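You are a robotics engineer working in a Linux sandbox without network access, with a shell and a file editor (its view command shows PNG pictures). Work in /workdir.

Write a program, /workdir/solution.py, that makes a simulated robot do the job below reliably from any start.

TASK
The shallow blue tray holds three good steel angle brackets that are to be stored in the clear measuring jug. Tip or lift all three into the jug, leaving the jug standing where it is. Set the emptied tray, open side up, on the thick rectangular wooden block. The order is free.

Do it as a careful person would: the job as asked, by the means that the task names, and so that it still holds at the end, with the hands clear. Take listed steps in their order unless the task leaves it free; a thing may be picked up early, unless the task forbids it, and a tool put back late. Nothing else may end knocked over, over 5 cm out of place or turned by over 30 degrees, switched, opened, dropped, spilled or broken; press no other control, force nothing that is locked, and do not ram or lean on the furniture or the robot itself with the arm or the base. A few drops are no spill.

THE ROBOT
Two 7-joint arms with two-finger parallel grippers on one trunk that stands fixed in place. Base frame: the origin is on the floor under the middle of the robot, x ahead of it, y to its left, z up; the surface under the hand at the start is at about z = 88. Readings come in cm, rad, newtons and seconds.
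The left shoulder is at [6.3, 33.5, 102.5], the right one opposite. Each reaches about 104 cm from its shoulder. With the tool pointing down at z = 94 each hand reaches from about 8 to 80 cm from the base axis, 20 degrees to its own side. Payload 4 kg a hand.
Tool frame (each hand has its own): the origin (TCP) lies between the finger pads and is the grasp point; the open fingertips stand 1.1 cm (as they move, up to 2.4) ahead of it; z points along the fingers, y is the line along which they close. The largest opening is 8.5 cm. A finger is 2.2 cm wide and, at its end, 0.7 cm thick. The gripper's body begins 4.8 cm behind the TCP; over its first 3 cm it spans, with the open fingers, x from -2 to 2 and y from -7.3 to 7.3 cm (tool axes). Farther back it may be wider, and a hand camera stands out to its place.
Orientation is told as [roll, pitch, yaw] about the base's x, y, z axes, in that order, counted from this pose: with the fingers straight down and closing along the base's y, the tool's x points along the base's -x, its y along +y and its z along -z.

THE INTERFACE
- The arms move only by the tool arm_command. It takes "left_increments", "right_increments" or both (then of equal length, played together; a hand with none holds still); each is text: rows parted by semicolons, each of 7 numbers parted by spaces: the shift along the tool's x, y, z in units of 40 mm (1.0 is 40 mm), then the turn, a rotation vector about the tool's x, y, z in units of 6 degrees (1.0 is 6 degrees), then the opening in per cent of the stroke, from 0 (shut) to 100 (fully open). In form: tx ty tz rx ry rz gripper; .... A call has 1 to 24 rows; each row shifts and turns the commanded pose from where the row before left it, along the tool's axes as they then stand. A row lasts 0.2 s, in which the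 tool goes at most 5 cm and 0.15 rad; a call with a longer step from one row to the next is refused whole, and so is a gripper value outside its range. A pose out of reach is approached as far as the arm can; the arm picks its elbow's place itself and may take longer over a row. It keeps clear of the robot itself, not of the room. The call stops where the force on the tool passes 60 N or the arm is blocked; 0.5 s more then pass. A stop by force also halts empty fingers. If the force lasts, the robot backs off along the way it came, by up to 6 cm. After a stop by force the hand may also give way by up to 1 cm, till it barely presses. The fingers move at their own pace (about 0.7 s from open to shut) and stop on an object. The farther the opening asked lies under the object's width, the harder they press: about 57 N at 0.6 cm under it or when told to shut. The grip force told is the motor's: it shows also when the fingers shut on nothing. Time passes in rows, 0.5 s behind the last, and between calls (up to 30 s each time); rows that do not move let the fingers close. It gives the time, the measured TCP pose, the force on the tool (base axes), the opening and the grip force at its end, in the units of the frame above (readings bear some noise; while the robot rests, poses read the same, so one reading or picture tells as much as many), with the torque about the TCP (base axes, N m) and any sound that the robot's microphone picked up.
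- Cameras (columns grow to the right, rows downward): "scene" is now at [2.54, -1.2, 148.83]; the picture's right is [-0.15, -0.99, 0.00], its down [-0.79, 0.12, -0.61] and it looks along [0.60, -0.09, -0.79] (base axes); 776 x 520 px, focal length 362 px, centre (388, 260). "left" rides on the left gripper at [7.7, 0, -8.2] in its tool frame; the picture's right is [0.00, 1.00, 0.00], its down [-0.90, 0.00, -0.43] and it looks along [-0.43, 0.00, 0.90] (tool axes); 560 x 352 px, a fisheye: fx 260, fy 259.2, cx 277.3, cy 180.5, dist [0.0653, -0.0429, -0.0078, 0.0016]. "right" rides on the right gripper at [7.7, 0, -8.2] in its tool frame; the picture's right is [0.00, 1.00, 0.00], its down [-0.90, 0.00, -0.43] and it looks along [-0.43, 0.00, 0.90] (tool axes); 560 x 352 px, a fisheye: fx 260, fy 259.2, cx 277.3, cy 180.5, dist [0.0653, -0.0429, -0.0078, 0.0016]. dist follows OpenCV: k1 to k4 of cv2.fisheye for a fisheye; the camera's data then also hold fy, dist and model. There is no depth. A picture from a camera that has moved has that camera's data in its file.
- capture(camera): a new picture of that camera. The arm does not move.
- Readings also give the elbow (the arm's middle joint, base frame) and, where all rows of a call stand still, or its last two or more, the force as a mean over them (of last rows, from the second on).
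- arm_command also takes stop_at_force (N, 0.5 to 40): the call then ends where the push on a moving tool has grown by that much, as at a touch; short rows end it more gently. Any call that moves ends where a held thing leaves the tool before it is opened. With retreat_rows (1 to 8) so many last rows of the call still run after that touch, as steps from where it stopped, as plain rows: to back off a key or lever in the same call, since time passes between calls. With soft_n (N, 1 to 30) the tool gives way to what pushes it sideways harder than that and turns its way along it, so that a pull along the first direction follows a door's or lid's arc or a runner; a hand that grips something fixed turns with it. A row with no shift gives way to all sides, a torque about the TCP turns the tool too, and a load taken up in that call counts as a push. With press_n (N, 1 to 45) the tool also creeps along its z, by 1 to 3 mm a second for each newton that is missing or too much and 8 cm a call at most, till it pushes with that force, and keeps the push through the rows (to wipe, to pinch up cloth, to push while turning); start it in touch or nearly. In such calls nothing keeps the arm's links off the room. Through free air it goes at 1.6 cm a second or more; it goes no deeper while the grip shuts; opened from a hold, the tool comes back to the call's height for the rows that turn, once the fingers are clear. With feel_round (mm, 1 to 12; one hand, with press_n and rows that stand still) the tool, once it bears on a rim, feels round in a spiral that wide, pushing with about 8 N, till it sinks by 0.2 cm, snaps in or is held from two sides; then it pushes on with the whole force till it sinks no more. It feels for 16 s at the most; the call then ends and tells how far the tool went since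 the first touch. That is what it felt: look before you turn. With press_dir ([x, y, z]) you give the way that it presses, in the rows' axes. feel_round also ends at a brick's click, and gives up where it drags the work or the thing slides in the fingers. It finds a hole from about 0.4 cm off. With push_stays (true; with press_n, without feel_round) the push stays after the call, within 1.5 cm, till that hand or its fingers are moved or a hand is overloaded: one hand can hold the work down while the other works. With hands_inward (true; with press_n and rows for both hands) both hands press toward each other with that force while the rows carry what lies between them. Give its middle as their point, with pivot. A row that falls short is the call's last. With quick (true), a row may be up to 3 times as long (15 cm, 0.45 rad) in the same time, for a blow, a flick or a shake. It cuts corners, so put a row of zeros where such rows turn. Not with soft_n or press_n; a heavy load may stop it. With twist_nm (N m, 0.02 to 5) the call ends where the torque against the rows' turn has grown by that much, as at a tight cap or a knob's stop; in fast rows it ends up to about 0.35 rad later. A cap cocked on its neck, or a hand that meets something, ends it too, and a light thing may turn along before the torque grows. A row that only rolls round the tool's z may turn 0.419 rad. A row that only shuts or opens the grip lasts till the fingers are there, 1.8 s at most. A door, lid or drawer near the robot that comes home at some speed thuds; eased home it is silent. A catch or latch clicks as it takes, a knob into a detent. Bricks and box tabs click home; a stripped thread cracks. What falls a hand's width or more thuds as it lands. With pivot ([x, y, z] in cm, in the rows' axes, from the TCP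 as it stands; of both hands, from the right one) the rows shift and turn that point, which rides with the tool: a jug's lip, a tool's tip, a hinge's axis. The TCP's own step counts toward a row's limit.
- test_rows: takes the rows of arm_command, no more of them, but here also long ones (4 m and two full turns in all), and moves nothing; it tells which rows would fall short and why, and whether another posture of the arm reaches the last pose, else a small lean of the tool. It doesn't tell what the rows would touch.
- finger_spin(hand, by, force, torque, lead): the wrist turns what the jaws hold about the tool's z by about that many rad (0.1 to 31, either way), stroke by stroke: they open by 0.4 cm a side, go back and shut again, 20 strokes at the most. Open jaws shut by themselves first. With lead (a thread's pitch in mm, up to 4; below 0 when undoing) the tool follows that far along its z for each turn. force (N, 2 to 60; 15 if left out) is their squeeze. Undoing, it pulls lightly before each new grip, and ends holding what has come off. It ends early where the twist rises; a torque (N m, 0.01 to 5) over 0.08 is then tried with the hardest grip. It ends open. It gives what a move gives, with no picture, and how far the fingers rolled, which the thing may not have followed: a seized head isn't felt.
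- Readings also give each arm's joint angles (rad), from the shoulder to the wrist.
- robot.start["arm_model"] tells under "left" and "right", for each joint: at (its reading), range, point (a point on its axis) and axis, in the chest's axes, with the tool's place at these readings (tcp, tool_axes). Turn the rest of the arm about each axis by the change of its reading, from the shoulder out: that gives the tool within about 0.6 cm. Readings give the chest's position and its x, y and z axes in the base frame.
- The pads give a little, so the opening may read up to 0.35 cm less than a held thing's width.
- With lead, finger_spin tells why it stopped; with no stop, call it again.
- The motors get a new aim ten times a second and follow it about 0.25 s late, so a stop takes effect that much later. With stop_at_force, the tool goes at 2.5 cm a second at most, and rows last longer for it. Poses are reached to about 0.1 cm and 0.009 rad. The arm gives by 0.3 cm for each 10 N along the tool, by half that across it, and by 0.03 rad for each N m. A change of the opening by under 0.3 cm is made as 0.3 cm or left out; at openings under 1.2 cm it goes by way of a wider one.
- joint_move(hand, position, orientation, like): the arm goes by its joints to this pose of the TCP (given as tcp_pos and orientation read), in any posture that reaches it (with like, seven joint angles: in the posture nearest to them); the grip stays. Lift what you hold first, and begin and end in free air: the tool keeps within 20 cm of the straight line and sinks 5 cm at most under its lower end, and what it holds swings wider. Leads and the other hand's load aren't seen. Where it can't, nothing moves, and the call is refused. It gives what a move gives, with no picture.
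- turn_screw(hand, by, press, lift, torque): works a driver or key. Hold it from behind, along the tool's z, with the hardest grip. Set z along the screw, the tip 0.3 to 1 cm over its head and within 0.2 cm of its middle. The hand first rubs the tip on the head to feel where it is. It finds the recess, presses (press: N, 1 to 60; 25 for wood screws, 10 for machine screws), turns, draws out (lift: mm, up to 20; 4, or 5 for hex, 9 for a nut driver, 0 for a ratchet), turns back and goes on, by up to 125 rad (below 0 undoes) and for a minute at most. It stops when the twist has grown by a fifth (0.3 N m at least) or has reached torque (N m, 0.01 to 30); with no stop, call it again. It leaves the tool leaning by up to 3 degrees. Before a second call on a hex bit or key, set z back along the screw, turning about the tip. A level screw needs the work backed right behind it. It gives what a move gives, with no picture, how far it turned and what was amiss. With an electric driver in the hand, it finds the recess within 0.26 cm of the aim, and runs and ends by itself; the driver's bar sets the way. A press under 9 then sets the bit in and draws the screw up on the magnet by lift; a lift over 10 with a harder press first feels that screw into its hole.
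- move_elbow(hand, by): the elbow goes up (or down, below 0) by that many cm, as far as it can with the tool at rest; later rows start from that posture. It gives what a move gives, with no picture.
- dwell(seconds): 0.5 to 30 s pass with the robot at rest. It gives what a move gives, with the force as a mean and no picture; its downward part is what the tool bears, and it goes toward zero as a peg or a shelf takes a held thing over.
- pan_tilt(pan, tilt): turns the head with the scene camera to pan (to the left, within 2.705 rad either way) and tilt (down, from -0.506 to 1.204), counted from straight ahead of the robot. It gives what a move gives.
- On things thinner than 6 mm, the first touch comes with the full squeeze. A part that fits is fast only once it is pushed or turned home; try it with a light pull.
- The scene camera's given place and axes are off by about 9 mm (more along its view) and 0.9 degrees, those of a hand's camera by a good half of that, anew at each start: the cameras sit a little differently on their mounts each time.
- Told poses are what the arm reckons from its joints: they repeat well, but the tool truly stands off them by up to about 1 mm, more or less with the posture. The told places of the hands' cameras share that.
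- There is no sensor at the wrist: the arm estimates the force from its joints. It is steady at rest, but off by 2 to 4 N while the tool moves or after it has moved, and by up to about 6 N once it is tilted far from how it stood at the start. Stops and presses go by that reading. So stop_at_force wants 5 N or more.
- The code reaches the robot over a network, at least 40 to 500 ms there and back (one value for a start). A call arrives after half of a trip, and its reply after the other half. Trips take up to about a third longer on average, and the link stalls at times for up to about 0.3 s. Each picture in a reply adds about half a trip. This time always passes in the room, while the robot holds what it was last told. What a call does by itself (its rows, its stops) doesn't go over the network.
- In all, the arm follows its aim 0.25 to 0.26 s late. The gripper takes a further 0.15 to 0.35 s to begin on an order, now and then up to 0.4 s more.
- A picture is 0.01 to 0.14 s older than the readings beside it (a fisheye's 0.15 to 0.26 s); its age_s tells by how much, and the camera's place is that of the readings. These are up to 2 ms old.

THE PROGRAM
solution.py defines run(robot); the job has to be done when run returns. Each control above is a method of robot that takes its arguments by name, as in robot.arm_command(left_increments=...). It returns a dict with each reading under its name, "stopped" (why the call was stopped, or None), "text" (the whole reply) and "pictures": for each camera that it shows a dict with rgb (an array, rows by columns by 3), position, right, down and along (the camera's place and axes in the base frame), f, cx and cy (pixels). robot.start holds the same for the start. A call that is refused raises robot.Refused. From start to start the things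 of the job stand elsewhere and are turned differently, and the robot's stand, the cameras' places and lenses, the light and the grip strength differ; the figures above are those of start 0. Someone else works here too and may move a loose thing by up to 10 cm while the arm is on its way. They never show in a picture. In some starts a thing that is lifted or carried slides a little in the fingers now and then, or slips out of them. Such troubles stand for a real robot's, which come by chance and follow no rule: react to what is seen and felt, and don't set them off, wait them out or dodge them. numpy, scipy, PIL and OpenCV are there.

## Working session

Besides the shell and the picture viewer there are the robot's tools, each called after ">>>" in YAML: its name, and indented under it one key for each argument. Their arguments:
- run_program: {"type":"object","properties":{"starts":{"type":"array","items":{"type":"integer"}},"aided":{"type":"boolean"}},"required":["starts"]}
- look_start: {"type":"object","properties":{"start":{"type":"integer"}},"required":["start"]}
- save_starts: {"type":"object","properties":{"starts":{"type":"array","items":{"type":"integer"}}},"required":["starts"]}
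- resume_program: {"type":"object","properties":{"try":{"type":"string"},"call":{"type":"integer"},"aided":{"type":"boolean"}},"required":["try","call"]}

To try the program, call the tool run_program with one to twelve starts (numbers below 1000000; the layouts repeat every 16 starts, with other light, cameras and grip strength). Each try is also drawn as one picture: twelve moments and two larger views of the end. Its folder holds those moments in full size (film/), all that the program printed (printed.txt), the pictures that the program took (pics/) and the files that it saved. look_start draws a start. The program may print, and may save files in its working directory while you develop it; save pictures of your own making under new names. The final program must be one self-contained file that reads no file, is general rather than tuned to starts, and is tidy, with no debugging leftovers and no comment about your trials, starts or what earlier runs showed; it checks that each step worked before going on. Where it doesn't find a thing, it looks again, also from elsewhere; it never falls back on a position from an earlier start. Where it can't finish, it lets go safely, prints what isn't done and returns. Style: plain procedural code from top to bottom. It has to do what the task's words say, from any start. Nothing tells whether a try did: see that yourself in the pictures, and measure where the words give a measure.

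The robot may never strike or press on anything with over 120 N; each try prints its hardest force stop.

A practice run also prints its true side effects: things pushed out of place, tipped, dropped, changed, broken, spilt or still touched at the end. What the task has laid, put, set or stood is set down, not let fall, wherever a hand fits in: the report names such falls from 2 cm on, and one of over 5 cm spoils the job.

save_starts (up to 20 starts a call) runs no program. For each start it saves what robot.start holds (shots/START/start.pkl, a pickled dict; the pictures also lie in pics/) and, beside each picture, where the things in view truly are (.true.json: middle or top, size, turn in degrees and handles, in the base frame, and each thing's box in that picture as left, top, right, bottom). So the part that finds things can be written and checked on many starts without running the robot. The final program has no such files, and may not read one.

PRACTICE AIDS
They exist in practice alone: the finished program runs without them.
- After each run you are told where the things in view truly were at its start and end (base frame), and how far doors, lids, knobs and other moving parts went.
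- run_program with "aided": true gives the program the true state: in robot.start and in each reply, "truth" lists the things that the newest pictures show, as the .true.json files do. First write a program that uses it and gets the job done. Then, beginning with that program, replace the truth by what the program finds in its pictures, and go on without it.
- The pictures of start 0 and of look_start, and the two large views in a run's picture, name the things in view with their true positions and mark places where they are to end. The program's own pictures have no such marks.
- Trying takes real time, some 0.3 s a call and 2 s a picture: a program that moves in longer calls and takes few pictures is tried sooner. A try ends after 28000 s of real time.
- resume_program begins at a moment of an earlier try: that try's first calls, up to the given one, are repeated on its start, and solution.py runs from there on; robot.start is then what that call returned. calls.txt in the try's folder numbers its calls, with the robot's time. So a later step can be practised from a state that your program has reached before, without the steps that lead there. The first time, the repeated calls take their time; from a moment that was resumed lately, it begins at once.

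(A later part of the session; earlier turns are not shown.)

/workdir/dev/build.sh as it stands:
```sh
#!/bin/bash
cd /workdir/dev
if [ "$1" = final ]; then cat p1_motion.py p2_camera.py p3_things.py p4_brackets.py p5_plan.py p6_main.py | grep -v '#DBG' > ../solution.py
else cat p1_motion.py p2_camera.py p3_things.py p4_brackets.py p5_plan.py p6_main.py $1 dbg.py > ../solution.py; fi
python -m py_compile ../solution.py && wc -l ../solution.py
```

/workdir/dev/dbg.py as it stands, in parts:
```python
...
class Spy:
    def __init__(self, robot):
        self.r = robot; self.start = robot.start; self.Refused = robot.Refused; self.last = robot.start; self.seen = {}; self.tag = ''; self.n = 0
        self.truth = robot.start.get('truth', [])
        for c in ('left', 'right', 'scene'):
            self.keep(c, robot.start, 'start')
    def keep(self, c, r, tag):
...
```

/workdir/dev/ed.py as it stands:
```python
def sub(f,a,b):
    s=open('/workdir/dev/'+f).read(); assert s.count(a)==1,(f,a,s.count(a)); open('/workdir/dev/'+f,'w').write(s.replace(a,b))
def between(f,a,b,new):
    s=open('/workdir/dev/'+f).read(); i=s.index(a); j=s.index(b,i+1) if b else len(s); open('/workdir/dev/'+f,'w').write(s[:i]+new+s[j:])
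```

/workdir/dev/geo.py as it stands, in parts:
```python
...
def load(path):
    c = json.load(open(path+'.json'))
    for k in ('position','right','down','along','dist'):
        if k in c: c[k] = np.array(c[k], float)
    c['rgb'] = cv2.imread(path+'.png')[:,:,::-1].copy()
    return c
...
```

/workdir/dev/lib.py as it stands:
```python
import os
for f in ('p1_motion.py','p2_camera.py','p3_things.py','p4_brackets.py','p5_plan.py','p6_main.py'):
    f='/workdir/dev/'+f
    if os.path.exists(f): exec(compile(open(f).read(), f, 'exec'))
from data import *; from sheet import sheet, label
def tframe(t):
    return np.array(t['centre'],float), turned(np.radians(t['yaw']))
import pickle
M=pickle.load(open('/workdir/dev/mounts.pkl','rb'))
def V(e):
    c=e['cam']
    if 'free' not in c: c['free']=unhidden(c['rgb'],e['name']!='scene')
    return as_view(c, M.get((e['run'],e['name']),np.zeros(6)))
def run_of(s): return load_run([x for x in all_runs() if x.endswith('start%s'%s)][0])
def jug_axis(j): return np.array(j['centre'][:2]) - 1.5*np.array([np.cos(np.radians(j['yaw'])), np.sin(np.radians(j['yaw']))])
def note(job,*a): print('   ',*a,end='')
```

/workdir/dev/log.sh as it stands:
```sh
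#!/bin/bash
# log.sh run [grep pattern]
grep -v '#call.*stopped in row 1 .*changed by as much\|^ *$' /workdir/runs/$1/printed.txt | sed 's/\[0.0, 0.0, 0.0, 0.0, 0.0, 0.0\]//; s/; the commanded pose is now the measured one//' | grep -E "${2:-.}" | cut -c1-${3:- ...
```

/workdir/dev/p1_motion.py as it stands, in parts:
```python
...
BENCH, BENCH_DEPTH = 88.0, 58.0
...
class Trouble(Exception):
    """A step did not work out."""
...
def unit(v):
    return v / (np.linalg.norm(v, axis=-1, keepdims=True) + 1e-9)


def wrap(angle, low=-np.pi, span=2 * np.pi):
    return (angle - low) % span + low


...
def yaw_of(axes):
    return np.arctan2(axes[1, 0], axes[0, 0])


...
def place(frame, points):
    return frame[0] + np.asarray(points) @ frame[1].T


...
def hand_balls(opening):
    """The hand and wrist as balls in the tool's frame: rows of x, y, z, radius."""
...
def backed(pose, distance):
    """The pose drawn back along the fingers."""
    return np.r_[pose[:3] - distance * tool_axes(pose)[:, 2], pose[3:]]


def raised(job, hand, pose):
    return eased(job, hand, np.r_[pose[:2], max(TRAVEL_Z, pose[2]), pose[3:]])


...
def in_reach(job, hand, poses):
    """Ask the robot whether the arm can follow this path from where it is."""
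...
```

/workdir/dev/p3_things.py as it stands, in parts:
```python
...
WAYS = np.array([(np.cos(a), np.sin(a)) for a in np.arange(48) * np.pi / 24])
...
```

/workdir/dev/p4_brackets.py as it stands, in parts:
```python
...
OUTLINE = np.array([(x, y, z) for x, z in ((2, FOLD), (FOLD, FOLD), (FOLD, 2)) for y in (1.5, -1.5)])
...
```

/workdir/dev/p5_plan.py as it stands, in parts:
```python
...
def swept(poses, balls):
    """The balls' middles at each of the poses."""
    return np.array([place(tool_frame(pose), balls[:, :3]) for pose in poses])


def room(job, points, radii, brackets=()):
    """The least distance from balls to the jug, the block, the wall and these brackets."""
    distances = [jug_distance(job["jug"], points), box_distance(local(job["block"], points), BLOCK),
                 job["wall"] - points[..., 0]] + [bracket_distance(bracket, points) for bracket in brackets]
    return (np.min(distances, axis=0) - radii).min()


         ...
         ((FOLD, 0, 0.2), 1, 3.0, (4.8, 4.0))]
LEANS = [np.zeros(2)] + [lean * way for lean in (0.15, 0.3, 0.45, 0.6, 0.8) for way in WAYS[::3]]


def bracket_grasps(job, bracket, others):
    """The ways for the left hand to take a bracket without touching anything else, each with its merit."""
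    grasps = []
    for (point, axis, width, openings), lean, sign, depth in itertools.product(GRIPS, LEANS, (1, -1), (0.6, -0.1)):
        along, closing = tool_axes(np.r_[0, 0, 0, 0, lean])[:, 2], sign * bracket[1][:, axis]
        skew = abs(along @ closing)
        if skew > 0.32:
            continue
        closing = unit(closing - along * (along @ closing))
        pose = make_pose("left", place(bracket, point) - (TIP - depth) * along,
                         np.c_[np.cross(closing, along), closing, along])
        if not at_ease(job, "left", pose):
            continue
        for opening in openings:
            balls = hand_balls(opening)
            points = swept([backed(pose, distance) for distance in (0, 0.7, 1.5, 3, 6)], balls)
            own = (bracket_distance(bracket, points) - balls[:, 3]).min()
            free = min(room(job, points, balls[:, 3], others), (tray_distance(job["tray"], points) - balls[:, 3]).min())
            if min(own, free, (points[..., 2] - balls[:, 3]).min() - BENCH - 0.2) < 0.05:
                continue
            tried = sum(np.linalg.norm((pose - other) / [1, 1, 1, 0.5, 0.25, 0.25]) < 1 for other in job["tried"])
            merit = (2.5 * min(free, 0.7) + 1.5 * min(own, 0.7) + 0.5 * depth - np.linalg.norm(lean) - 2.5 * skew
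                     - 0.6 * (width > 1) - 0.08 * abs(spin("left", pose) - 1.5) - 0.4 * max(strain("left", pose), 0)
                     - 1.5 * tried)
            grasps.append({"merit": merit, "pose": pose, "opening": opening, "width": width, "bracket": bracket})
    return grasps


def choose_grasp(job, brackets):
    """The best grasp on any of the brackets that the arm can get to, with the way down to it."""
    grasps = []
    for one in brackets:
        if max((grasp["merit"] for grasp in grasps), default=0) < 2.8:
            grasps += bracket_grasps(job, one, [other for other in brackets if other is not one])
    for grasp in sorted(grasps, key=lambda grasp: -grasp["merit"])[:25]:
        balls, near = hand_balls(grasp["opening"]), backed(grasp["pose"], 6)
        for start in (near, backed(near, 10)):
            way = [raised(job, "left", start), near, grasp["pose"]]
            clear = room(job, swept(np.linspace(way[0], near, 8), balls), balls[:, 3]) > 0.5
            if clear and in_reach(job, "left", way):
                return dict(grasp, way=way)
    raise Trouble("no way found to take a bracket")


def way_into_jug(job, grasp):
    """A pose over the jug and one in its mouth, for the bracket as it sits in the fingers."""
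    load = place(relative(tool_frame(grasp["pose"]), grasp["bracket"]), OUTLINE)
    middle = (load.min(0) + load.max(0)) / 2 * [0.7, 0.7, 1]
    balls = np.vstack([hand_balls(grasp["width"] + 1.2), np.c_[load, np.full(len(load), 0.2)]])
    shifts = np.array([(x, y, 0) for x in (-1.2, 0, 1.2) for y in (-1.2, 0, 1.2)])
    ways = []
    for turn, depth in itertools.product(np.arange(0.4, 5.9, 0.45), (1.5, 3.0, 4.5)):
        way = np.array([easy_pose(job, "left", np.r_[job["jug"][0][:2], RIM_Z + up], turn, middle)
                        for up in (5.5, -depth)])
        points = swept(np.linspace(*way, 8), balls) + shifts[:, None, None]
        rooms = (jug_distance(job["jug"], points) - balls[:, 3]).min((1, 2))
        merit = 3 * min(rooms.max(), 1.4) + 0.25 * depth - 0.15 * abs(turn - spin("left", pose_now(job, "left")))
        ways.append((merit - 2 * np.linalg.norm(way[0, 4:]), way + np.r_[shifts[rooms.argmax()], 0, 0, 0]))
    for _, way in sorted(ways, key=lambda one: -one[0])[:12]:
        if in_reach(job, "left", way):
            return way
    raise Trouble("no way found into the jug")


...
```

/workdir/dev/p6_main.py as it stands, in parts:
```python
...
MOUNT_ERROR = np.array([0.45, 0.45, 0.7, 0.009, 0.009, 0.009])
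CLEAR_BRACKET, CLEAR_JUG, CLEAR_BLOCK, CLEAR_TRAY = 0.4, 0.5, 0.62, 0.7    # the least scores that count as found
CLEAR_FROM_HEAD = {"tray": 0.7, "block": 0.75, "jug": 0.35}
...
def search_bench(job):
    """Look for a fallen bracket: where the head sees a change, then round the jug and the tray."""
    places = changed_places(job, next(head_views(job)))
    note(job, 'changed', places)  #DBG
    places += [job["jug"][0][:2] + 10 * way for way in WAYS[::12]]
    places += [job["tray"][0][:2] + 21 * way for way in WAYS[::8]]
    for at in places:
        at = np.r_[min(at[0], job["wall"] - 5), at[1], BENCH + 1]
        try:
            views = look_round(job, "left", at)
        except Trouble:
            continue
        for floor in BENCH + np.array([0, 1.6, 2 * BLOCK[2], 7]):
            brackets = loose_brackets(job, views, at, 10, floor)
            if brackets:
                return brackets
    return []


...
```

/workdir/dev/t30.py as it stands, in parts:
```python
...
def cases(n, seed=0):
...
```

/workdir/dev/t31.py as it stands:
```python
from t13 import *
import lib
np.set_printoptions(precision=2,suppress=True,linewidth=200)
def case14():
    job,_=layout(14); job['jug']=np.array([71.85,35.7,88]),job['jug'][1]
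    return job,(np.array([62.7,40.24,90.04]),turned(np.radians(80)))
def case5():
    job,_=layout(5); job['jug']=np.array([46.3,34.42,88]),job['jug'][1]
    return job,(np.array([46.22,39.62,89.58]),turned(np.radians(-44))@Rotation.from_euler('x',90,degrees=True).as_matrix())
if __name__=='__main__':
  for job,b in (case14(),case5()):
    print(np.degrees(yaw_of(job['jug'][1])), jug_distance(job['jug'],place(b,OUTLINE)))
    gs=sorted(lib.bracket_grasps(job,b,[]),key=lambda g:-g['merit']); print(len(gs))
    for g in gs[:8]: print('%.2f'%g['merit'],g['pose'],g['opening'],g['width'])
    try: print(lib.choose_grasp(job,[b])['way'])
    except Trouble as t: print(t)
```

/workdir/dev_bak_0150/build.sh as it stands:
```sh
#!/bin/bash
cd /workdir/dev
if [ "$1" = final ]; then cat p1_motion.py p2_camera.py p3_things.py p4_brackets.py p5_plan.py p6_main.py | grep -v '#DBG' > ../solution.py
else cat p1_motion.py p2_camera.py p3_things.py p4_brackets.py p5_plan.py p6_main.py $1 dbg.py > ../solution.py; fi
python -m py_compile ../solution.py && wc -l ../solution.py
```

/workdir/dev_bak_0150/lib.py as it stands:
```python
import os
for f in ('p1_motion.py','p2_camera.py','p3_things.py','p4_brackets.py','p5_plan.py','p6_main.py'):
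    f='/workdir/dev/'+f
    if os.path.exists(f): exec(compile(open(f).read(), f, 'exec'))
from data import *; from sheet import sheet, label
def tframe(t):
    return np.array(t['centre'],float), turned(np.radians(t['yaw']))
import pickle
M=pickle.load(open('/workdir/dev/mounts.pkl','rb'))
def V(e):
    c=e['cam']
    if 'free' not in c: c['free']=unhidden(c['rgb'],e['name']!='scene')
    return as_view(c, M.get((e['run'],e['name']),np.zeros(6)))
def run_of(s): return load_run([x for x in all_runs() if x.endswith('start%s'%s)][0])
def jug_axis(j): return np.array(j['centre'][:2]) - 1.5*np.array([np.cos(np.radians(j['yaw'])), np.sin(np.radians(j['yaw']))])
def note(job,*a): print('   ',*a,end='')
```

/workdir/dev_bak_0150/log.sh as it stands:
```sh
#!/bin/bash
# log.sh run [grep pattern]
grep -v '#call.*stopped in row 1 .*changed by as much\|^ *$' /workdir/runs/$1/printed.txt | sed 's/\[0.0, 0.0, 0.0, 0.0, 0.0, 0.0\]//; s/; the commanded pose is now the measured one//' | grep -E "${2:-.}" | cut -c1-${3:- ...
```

```bash
cd /workdir/dev; cat > t37.py <<'E'
from t30 import *
from t31 import case5
import lib, pickle
C=[(j,f,k,a) for j,f,k,a in cases(260,2) if np.dot(unit(j['tray'][0][:2]-j['jug'][0][:2]),[np.cos(a),np.sin(a)])>-0.3]
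j,f=case5(); C.append((j,f,1,0))
def fails(C):
    out=[]
    for c in C:
        try: lib.choose_grasp(c[0],[c[1]])
        except Trouble: out.append(c)
    return out
F=fails(C); pickle.dump(F,open('hug.pkl','wb')); print(len(C),len(F))
for j,f,k,a in F:
    p=place(f,OUTLINE)
    print(k,'dir %4.0f'%np.degrees(a),'handle %4.0f'%np.degrees(wrap(a-yaw_of(j['jug'][1]))),np.round(f[0],1),'wall %.0f'%(j['wall']-f[0][0]),'n',len(lib.bracket_grasps(j,f,[])))
src=open('p5_plan.py').read()
for name,subs in (('free-0.5',[('min(own, free, (points','min(own, free + 0.5, (points')]),('skew .5',[('skew > 0.32','skew > 0.5')]),('skew .65',[('skew > 0.32','skew > 0.65')]),
                  ('depth',[('(0.6, -0.1)','(0.6, -0.1, -0.7)')]),('all',[('skew > 0.32','skew > 0.5'),('(0.6, -0.1)','(0.6, -0.1, -0.7)'),('min(own, free, (points','min(own, free + 0.3, (points')])):
    s=src
    for a,b in subs: assert a in s; s=s.replace(a,b)
    exec(s,lib.__dict__); print(name,[c[2] for c in fails(F)])
E
python t37.py
```

```text
156 25
0 dir  335 handle  142 [84.2 15.2 90. ] wall 7 n 0
1 dir  326 handle  133 [83.5 14.2 89.6] wall 8 n 0
1 dir  297 handle  -75 [70.4 13.  89.6] wall 16 n 0
0 dir  327 handle  -45 [73.8 15.3 90. ] wall 12 n 0
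0 dir  341 handle  -31 [73.9 17.3 90. ] wall 12 n 0
0 dir  348 handle  -64 [63.9 33.3 90. ] wall 12 n 0
2 dir  328 handle -176 [80.2 16.  88.2] wall 11 n 0
2 dir  321 handle  -51 [73.2 14.7 88.2] wall 13 n 0
2 dir  331 handle    9 [88.3 27.5 88.2] wall 3 n 0
1 dir  254 handle  124 [64.3 24.1 89.6] wall 22 n 0
2 dir  337 handle -153 [72.8 25.6 88.2] wall 14 n 0
2 dir  307 handle  163 [79.1 13.2 88.2] wall 12 n 0
2 dir  293 handle  100 [79.8 11.6 88.2] wall 11 n 0
2 dir  306 handle  -51 [45.1 33.8 88.2] wall 41 n 0
1 dir  290 handle  165 [73.5 30.8 89.6] wall 18 n 0
2 dir  268 handle  113 [38.9 17.3 88.2] wall 52 n 0
0 dir  335 handle  142 [83.6 15.4 90. ] wall 8 n 0
0 dir  354 handle  -10 [65.7 33.2 90. ] wall 16 n 0
1 dir  344 handle  169 [69.1 13.  89.6] wall 17 n 0
2 dir  331 handle  140 [60.7 18.1 88.2] wall 21 n 0
1 dir  289 handle   12 [49.4 26.  89.6] wall 42 n 0
2 dir  202 handle   72 [58.8 26.1 88.2] wall 27 n 0
2 dir  292 handle  167 [74.3 29.3 88.2] wall 17 n 0
2 dir  279 handle  -78 [78.3 14.3 88.2] wall 13 n 0
1 dir    0 handle   83 [46.2 39.6 89.6] wall 45 n 0
free-0.5 [0, 1, 0, 0, 2, 2, 2, 2, 2, 1, 0, 0, 1, 1, 2]
skew .5 [0, 1, 0, 0, 0, 2, 2, 1, 2, 2, 2, 2, 1, 2, 0, 0, 1, 2, 2, 2, 1]
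skew .65 [0, 1, 0, 0, 0, 2, 2, 1, 2, 2, 2, 2, 1, 2, 0, 0, 2, 2, 2, 1]
depth [0, 1, 1, 0, 2, 2, 1, 2, 2, 2, 2, 1, 2, 0, 0, 1, 2, 1, 2, 1]
all [0, 1, 0, 2, 2, 2, 1, 0, 2]
```

```bash
cd /workdir/dev; python - <<'E'
from ed import *
f='p5_plan.py'
sub(f,'''for way in WAYS[::3]]

''','''for way in WAYS[::3]]
# How far the fingertips reach past that place, the most skew and the least room: as a rule, and in a tight spot.
ALLOWANCES = [((0.6, -0.1), 0.32, 0.05), ((0.6, -0.1, -0.7), 0.5, -0.25)]

''')
sub(f,'''def bracket_grasps(job, bracket, others):
    """The ways for the left hand to take a bracket without touching anything else, each with its merit."""
''','''def bracket_grasps(job, bracket, others, depths, most_skew, least_room):
    """The ways for the left hand to take a bracket that leave it room, each with its merit."""
''')
sub(f,"(1, -1), (0.6, -0.1)):","(1, -1), depths):")
sub(f,"if skew > 0.32:","if skew > most_skew:")
sub(f,'''            if min(own, free, (points[..., 2] - balls[:, 3]).min() - BENCH - 0.2) < 0.05:
''','''            if free < least_room or own < 0.05 or (points[..., 2] - balls[:, 3]).min() < BENCH + 0.25:
''')
between(f,'def choose_grasp','def way_into_jug','''def choose_grasp(job, brackets):
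    """The best grasp on any of the brackets that the arm can get to, with the way down to it."""
    for allowance in ALLOWANCES:
        grasps = []
        for one in brackets:
            if max((grasp["merit"] for grasp in grasps), default=0) < 2.8:
                grasps += bracket_grasps(job, one, [other for other in brackets if other is not one], *allowance)
        for grasp in sorted(grasps, key=lambda grasp: -grasp["merit"])[:25]:
            balls, near = hand_balls(grasp["opening"]), backed(grasp["pose"], 6)
            for start in (near, backed(near, 10)):
                way = [raised(job, "left", start), near, grasp["pose"]]
                clear = room(job, swept(np.linspace(way[0], near, 8), balls), balls[:, 3]) > 0.5
                if clear and in_reach(job, "left", way):
                    return dict(grasp, way=way)
    raise Trouble("no way found to take a bracket")


''')
f='p6_main.py'
sub(f,"CLEAR_TRAY = 0.4, 0.5,","CLEAR_TRAY = 0.37, 0.5,")
sub(f,'''    """Look for a fallen bracket: where the head sees a change, then round the jug and the tray."""''',
      '''    """Look for a missing bracket: where the head sees a change, in both ends of the tray, round the jug and tray."""''')
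sub(f,'''    places += [job["jug"][0][:2] + 10 * way''','''    places += list(place(job["tray"], [(-7, 0, 0), (7, 0, 0)]))
    places += [job["jug"][0][:2] + 10 * way''')
sub('dbg.py',"            self.keep(c, robot.start, 'start')","            if c in robot.start.get('pictures', {}): self.keep(c, robot.start, 'start')")
E
./build.sh; awk 'length>120{print FILENAME": "FNR": "length}' p?_*.py; python - <<'E'
import sys; sys.path.insert(0,'/workdir/dev')
from t31 import *
import pickle
for j,f,k,a in pickle.load(open('/workdir/dev/hug.pkl','rb'))[-6:]:
    try: g=lib.choose_grasp(j,[f]); print(k,'%.2f'%g['merit'],g['pose'],g['opening'],g['width'])
    except Trouble as t: print(k,t)
E
sed -n 112,118p /workdir/runs/015_start5/calls.txt
```

```text
1333 ../solution.py
2 -0.50 [62.66 20.05 92.16  3.93 -0.32 -0.32] 4.0 3.0
1 -0.20 [52.64 26.26 92.16  1.99 -0.55  0.23] 2.2 0.25
2 -0.21 [56.16 28.25 91.53  2.18  0.74 -0.31] 4.0 3.0
2 no way found to take a bracket
2 -0.22 [75.29 12.66 91.53  0.24  0.57  0.57] 4.0 3.0
1 -1.50 [44.59 41.98 92.37  0.86 -0.   -0.45] 2.2 0.25
112 216.5 s arm_command
113 216.7 s capture
114 220.0 s arm_command
115 220.2 s capture
116 223.6 s arm_command
117 223.7 s capture
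118 230.3 s arm_command
```

>>> resume_program:
  try: "015_start5"
  call: 117
  aided: true

```text
start 5: the program ran to its end; ended at 855 s after 255 calls; force stops 0; side effects: none; picture: runs/018_start5/film.png
truly, at the start (base frame, cm): angle bracket middle [59.2, 4.3, 90.3], turned -79.0 degrees; measuring jug middle [46.7, 33.0, 95.2], turned -83.0 degrees; angle bracket middle [56.0, 11.0, 90.3], turned 180.0 degrees; angle bracket middle [55.0, 18.7, 90.3], turned 58.0 degrees; hinge tray middle [56.0, 11.0, 89.0], turned -90.0 degrees; butcher block sample middle [65.8, -21.6, 89.9], turned 26.0 degrees; red shop rag middle [46.0, -25.0, 88.3], its own corners [[51.5, -18.4, 88.1], [50.9, -18.3, 88.3], [50.9, -18.7, 88.4], [51.4, -19.0, 88.6]], 27% lying open
truly, at the end (base frame, cm): angle bracket middle [44.6, 32.2, 90.6], turned 126.0 degrees; measuring jug middle [46.6, 32.4, 95.2], turned -80.0 degrees; angle bracket middle [48.6, 35.2, 90.6], turned 30.0 degrees; angle bracket middle [45.5, 35.0, 90.4], turned -41.0 degrees; hinge tray middle [65.6, -21.5, 92.8], turned -153.0 degrees; butcher block sample middle [65.8, -21.6, 89.9], turned 26.0 degrees; test pump lever middle [60.5, -52.0, 111.3], turned to -0.0 degrees (shut 0.0, open 32.0); spare wafer downlight middle [44.0, 55.0, 88.8], turned 180.0 degrees; push-fit test cap middle [42.0, -69.0, 89.4], turned 180.0 degrees; spare wafer downlight middle [44.0, 72.0, 88.8], turned 180.0 degrees; test pump bleed valve middle [59.9, -68.0, 93.4], turned to 0.0 degrees (shut 0.0, open 90.0); light colour dial middle [63.0, 59.0, 91.0], turned to 0.0 degrees (shut 0.0, open 120.0); test pump piston middle [74.0, -52.0, 102.5], slid to 0.0 (shut 0.0, open 3.0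); test stub union wing nut middle [62.0, -74.0, 95.4], turned to 90.0 degrees (shut 0.0, open 90.0)
truly, parts that move: light colour dial turns from 0 (shut) to 120 (open) degrees: 0 at the start, 0 to 0 on the way, 0 at the end; test pump lever turns from 0 (shut) to 32 (open) degrees: -0 at the start, -0 to -0 on the way, -0 at the end; test cap release tab turns from 0 (shut) to 14 (open) degrees: -0 at the start, -0 to -0 on the way, -0 at the end; test pump bleed valve turns from 0 (shut) to 90 (open) degrees: 0 at the start, 0 to 0 on the way, 0 at the end; test pump piston slides from 0 (shut) to 30 (open) mm: 0 at the start, 0 to 0 on the way, 0 at the end; test stub union wing nut turns from 0 (shut) to 90 (open) degrees: 90 at the start, 90 to 90 on the way, 90 at the end; ground fault reset button slides from 0 (shut) to 4 (open) mm: -0 at the start, -0 to -0 on the way, -0 at the end; ground fault test button slides from 0 (shut) to 4 (open) mm: -0 at the start, -0 to -0 on the way, -0 at the end
0)]
  801 c228 p107 survey block 0.89 ([66.56, -21.64, 89.9] y27 t0)
  812 c234 p110 tray 1.00 ([56.02, 10.9, 89.0] y90 t0) [0.11, 0.166, 0.215, -0.002, -0.009, 0.005]
  818 c236 p111 block 0.95 ([65.74, -21.67, 89.9] y26 t0)
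  823 c239 p112 tray still 0.98 ([-0.02, -0.05, 0.02] y0 t0)
  #moved hinge tray [56.0, 10.9, 89.0] -90.0 -> [65.7, -21.7, 94.6] -153.0 0 at 835.8 
  836 c244 p113 in hand 1.00 ([-0.02, -0.14, -0.01] y-1 t0)
  836 c244 p113 block match 0.55
  #call 246 839.1 ["stopped in row 1 (right hand): the force on the tool changed by as much as was asked; the commanded pose now lies on the row's line, as far along as t"] [36.19, 51.92, 123.05] [62.98, -16.29, 94.77]
  839 c246 p113 set down [-0.034, 0.077, 1.219]
  #moved hinge tray [65.7, -21.7, 94.6] -153.0 -> [65.6, -21.5, 92.8] -153.0 0 at 844.4 
  851 c254 p116 tray 1.00 ([65.61, -21.57, 92.78] y26 t1) [0.0, 0.0, 0.0, 0.0, 0.0, 0.0]
not done: only 1 of the 3 brackets were seen to arrive in the jug
#end 855.0 255 calls
```

>>> resume_program:
  try: "015_start14"
  call: 130
  aided: true

```text
start 14: the program ran to its end; ended at 774 s after 243 calls; force stops 0; side effects: none; picture: runs/019_start14/film.png
truly, at the start (base frame, cm): angle bracket middle [58.8, -0.3, 90.3], turned -47.0 degrees; measuring jug middle [70.9, 36.8, 95.2], turned 125.0 degrees; angle bracket middle [56.0, 6.0, 90.3], turned 180.0 degrees; angle bracket middle [55.0, 10.7, 90.3], turned -13.0 degrees; hinge tray middle [56.0, 6.0, 89.0], turned -90.0 degrees; butcher block sample middle [65.6, -19.2, 89.9], turned -60.0 degrees; red shop rag middle [46.0, -30.0, 88.3], its own corners [[51.5, -23.4, 88.1], [50.9, -23.3, 88.3], [50.9, -23.7, 88.4], [51.4, -24.0, 88.6]], 27% lying open
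truly, at the end (base frame, cm): angle bracket middle [73.7, 33.6, 89.9], turned -20.0 degrees; measuring jug middle [71.2, 37.1, 95.2], turned 120.0 degrees; angle bracket middle [70.4, 36.6, 89.9], turned 70.0 degrees; angle bracket middle [71.2, 34.1, 89.9], turned 33.0 degrees; hinge tray middle [65.5, -19.0, 92.8], turned -59.0 degrees; butcher block sample middle [65.6, -19.2, 89.9], turned -60.0 degrees; test pump lever middle [60.4, -57.0, 111.3], turned to -0.0 degrees (shut 0.0, open 32.0); spare wafer downlight middle [44.0, 50.0, 88.8], turned 180.0 degrees; spare wafer downlight middle [44.0, 67.0, 88.8], turned 180.0 degrees; test cap release tab middle [40.3, -74.0, 89.4], turned to -0.0 degrees (shut 0.0, open 14.0); push-fit test cap middle [42.0, -74.0, 89.4], turned 180.0 degrees; light colour dial middle [62.9, 54.0, 91.0], turned to 0.0 degrees (shut 0.0, open 120.0); red shop rag middle [46.0, -30.0, 88.3], its own corners [[51.5, -23.4, 88.1], [50.9, -23.3, 88.3], [50.9, -23.7, 88.4], [51.4, -24.0, 88.6]], 27% lying open; test pump bleed valve middle [59.9, -73.0, 93.4], turned to 0.0 degrees (shut 0.0, open 90.0); test pump piston middle [74.0, -57.0, 102.5], slid to 0.0 (shut 0.0, open 3.0); downlight test switch middle [62.7, 66.0, 90.6], turned to -0.0 degrees (shut 0.0, open 48.0)
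truly, parts that move: light colour dial turns from 0 (shut) to 120 (open) degrees: 0 at the start, 0 to 0 on the way, 0 at the end; downlight test switch turns from 0 (shut) to 48 (open) degrees: -0 at the start, -0 to -0 on the way, -0 at the end; test pump lever turns from 0 (shut) to 32 (open) degrees: -0 at the start, -0 to -0 on the way, -0 at the end; test cap release tab turns from 0 (shut) to 14 (open) degrees: -0 at the start, -0 to -0 on the way, -0 at the end; test pump piston slides from 0 (shut) to 30 (open) mm: 0 at the start, 0 to 0 on the way, 0 at the end; test pump bleed valve turns from 0 (shut) to 90 (open) degrees: 0 at the start, 0 to 0 on the way, 0 at the end; ground fault reset button slides from 0 (shut) to 4 (open) mm: -0 at the start, -0 to -0 on the way, -0 at the end; ground fault test button slides from 0 (shut) to 4 (open) mm: -0 at the start, -0 to -0 on the way, -0 at the end
red one
  717 c215 p92 tray 1.00 ([56.06, 6.06, 89.0] y89 t0) [0.0, 0.0, 0.0, 0.0, 0.0, 0.0]
  725 c221 p95 tray 0.99 ([56.07, 6.17, 89.25] y89 t0) [0.0, 0.0, 0.0, 0.0, 0.0, 0.0]
  730 c223 p96 block 0.97 ([65.5, -19.14, 89.9] y120 t0)
  742 c227 p97 tray still 1.00 ([-0.2, 0.1, -0.14] y-0 t0)
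  #moved hinge tray [56.0, 6.0, 89.0] -90.0 -> [65.5, -19.3, 94.7] -60.0 1 at 753.7 
  754 c232 p98 in hand 1.00 ([-0.22, 0.04, -0.33] y-1 t0)
  754 c232 p98 block match 0.74
  #call 234 756.8 ["stopped in row 1 (right hand): the force on the tool changed by as much as was asked; the commanded pose now lies on the row's line, as far along as t"] [36.11, 52.07, 122.91] [60.23, -21.62, 95.18]
  757 c234 p98 set down [0.022, -0.031, 1.14]
  #moved hinge tray [65.5, -19.3, 94.7] -60.0 -> [65.5, -19.0, 92.8] -59.0 0 at 763.7 
  770 c242 p101 tray 1.00 ([65.52, -18.94, 92.83] y120 t1) [0.0, 0.0, 0.0, 0.0, 0.0, 0.0]
not done: only 1 of the 3 brackets were seen to arrive in the jug
#end 774.4 243 calls
```

```bash
cd /workdir/dev; ./log.sh 018_start5 'grip|still|trying|#call|#moved m|#test|jug change' 220; echo; ./log.sh 019_start14 'grip|still|trying|#call|#moved|#test|jug change| tray ' 260
```

```text
trying again: no way found to take a bracket
trying again: no way found to take a bracket
  476 c108 p51 still 0.74 0.20
  481 c110 p51 grip 0.24 -1.59 2.20 [44.399, 42.007, 92.385, 0.852, -0.0, -0.45]
  #moved measuring jug [46.7, 33.0, 95.2] -83.0 -> [46.5, 32.4, 95.2] -80.0 0 at 486.1 
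  499 c120 p54 jug change 22.97
  823 c239 p112 tray still 0.98 ([-0.02, -0.05, 0.02] y0 t0)

  266 c3 p1 survey tray 1.00 ([58.01, 5.65, 89.0] y91 t0)
  277 c9 p4 tray 1.00 ([56.04, 6.14, 89.0] y90 t0) [-0.021, -0.112, -0.25, -0.013, -0.008, 0.015]
  352 c42 p19 still 0.72 0.36
  356 c44 p19 grip 0.23 2.22 2.20 [61.215, 38.486, 91.806, 3.003, 0.6, 0.0]
  #call 45 359.4 ['heard: thud', 'stopped in row 13 (left hand): the held thing left the tool'] [57.9, 38.47, 109.94] [35.96, -51.92, 123.02]
trying again: left hand: stopped in row 13 (left hand): the held thing left the tool
  362 c48 p20 jug change 0.00
  373 c54 p23 tray 1.00 ([56.07, 6.1, 89.0] y90 t0) 
  396 c66 p28 still 0.71 0.33
  401 c68 p28 grip 0.23 2.81 2.20 [64.031, 26.723, 92.203, 2.947, 0.15, 0.0]
  #call 69 402.2 ['stopped in row 5 (left hand): the held thing left the tool'] [63.15, 26.76, 99.22] [35.95, -51.92, 123.02]
trying again: left hand: stopped in row 5 (left hand): the held thing left the tool
  407 c73 p29 jug change 0.01
  417 c79 p32 tray 1.00 ([56.07, 6.11, 88.99] y90 t0) 
  438 c91 p37 still 0.93 0.25
  443 c93 p37 grip 0.23 2.59 2.20 [64.097, 25.968, 92.175, 2.904, -0.057, 0.139]
  461 c103 p40 jug change 4.97
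  471 c109 p43 tray 1.00 ([56.06, 6.08, 89.02] y90 t0) 
  687 c199 p87 tray 1.00 ([55.94, 6.02, 89.03] y89 t0) [0.206, 0.098, 1.255, -0.012, -0.005, 0.001]
  698 c204 p89 tray still 0.99 ([-0.07, -0.11, -0.05] y-0 t0)
  #call 207 705.1 ['stopped in row 8 (right hand): the held thing left the tool'] [36.11, 52.08, 122.91] [50.81, 4.18, 96.85]
trying again: right hand: stopped in row 8 (right hand): the held thing left the tool
  717 c215 p92 tray 1.00 ([56.06, 6.06, 89.0] y89 t0) 
  725 c221 p95 tray 0.99 ([56.07, 6.17, 89.25] y89 t0) 
  742 c227 p97 tray still 1.00 ([-0.2, 0.1, -0.14] y-0 t0)
  #moved hinge tray [56.0, 6.0, 89.0] -90.0 -> [65.5, -19.3, 94.7] -60.0 1 at 753.7 
  #moved hinge tray [65.5, -19.3, 94.7] -60.0 -> [65.5, -19.0, 92.8] -59.0 0 at 763.7 
  770 c242 p101 tray 1.00 ([65.52, -18.94, 92.83] y120 t1) 
```

```bash
cd /workdir/dev; ./build.sh final; grep -n 'note(\|DBG\|truth\|open(' ../solution.py; awk 'length>120' ../solution.py; cp ../solution.py final_v2.py; md5sum ../solution.py
```

```text
1266 ../solution.py
226761b7e835c1eae017925b9d2e9590  ../solution.py
```

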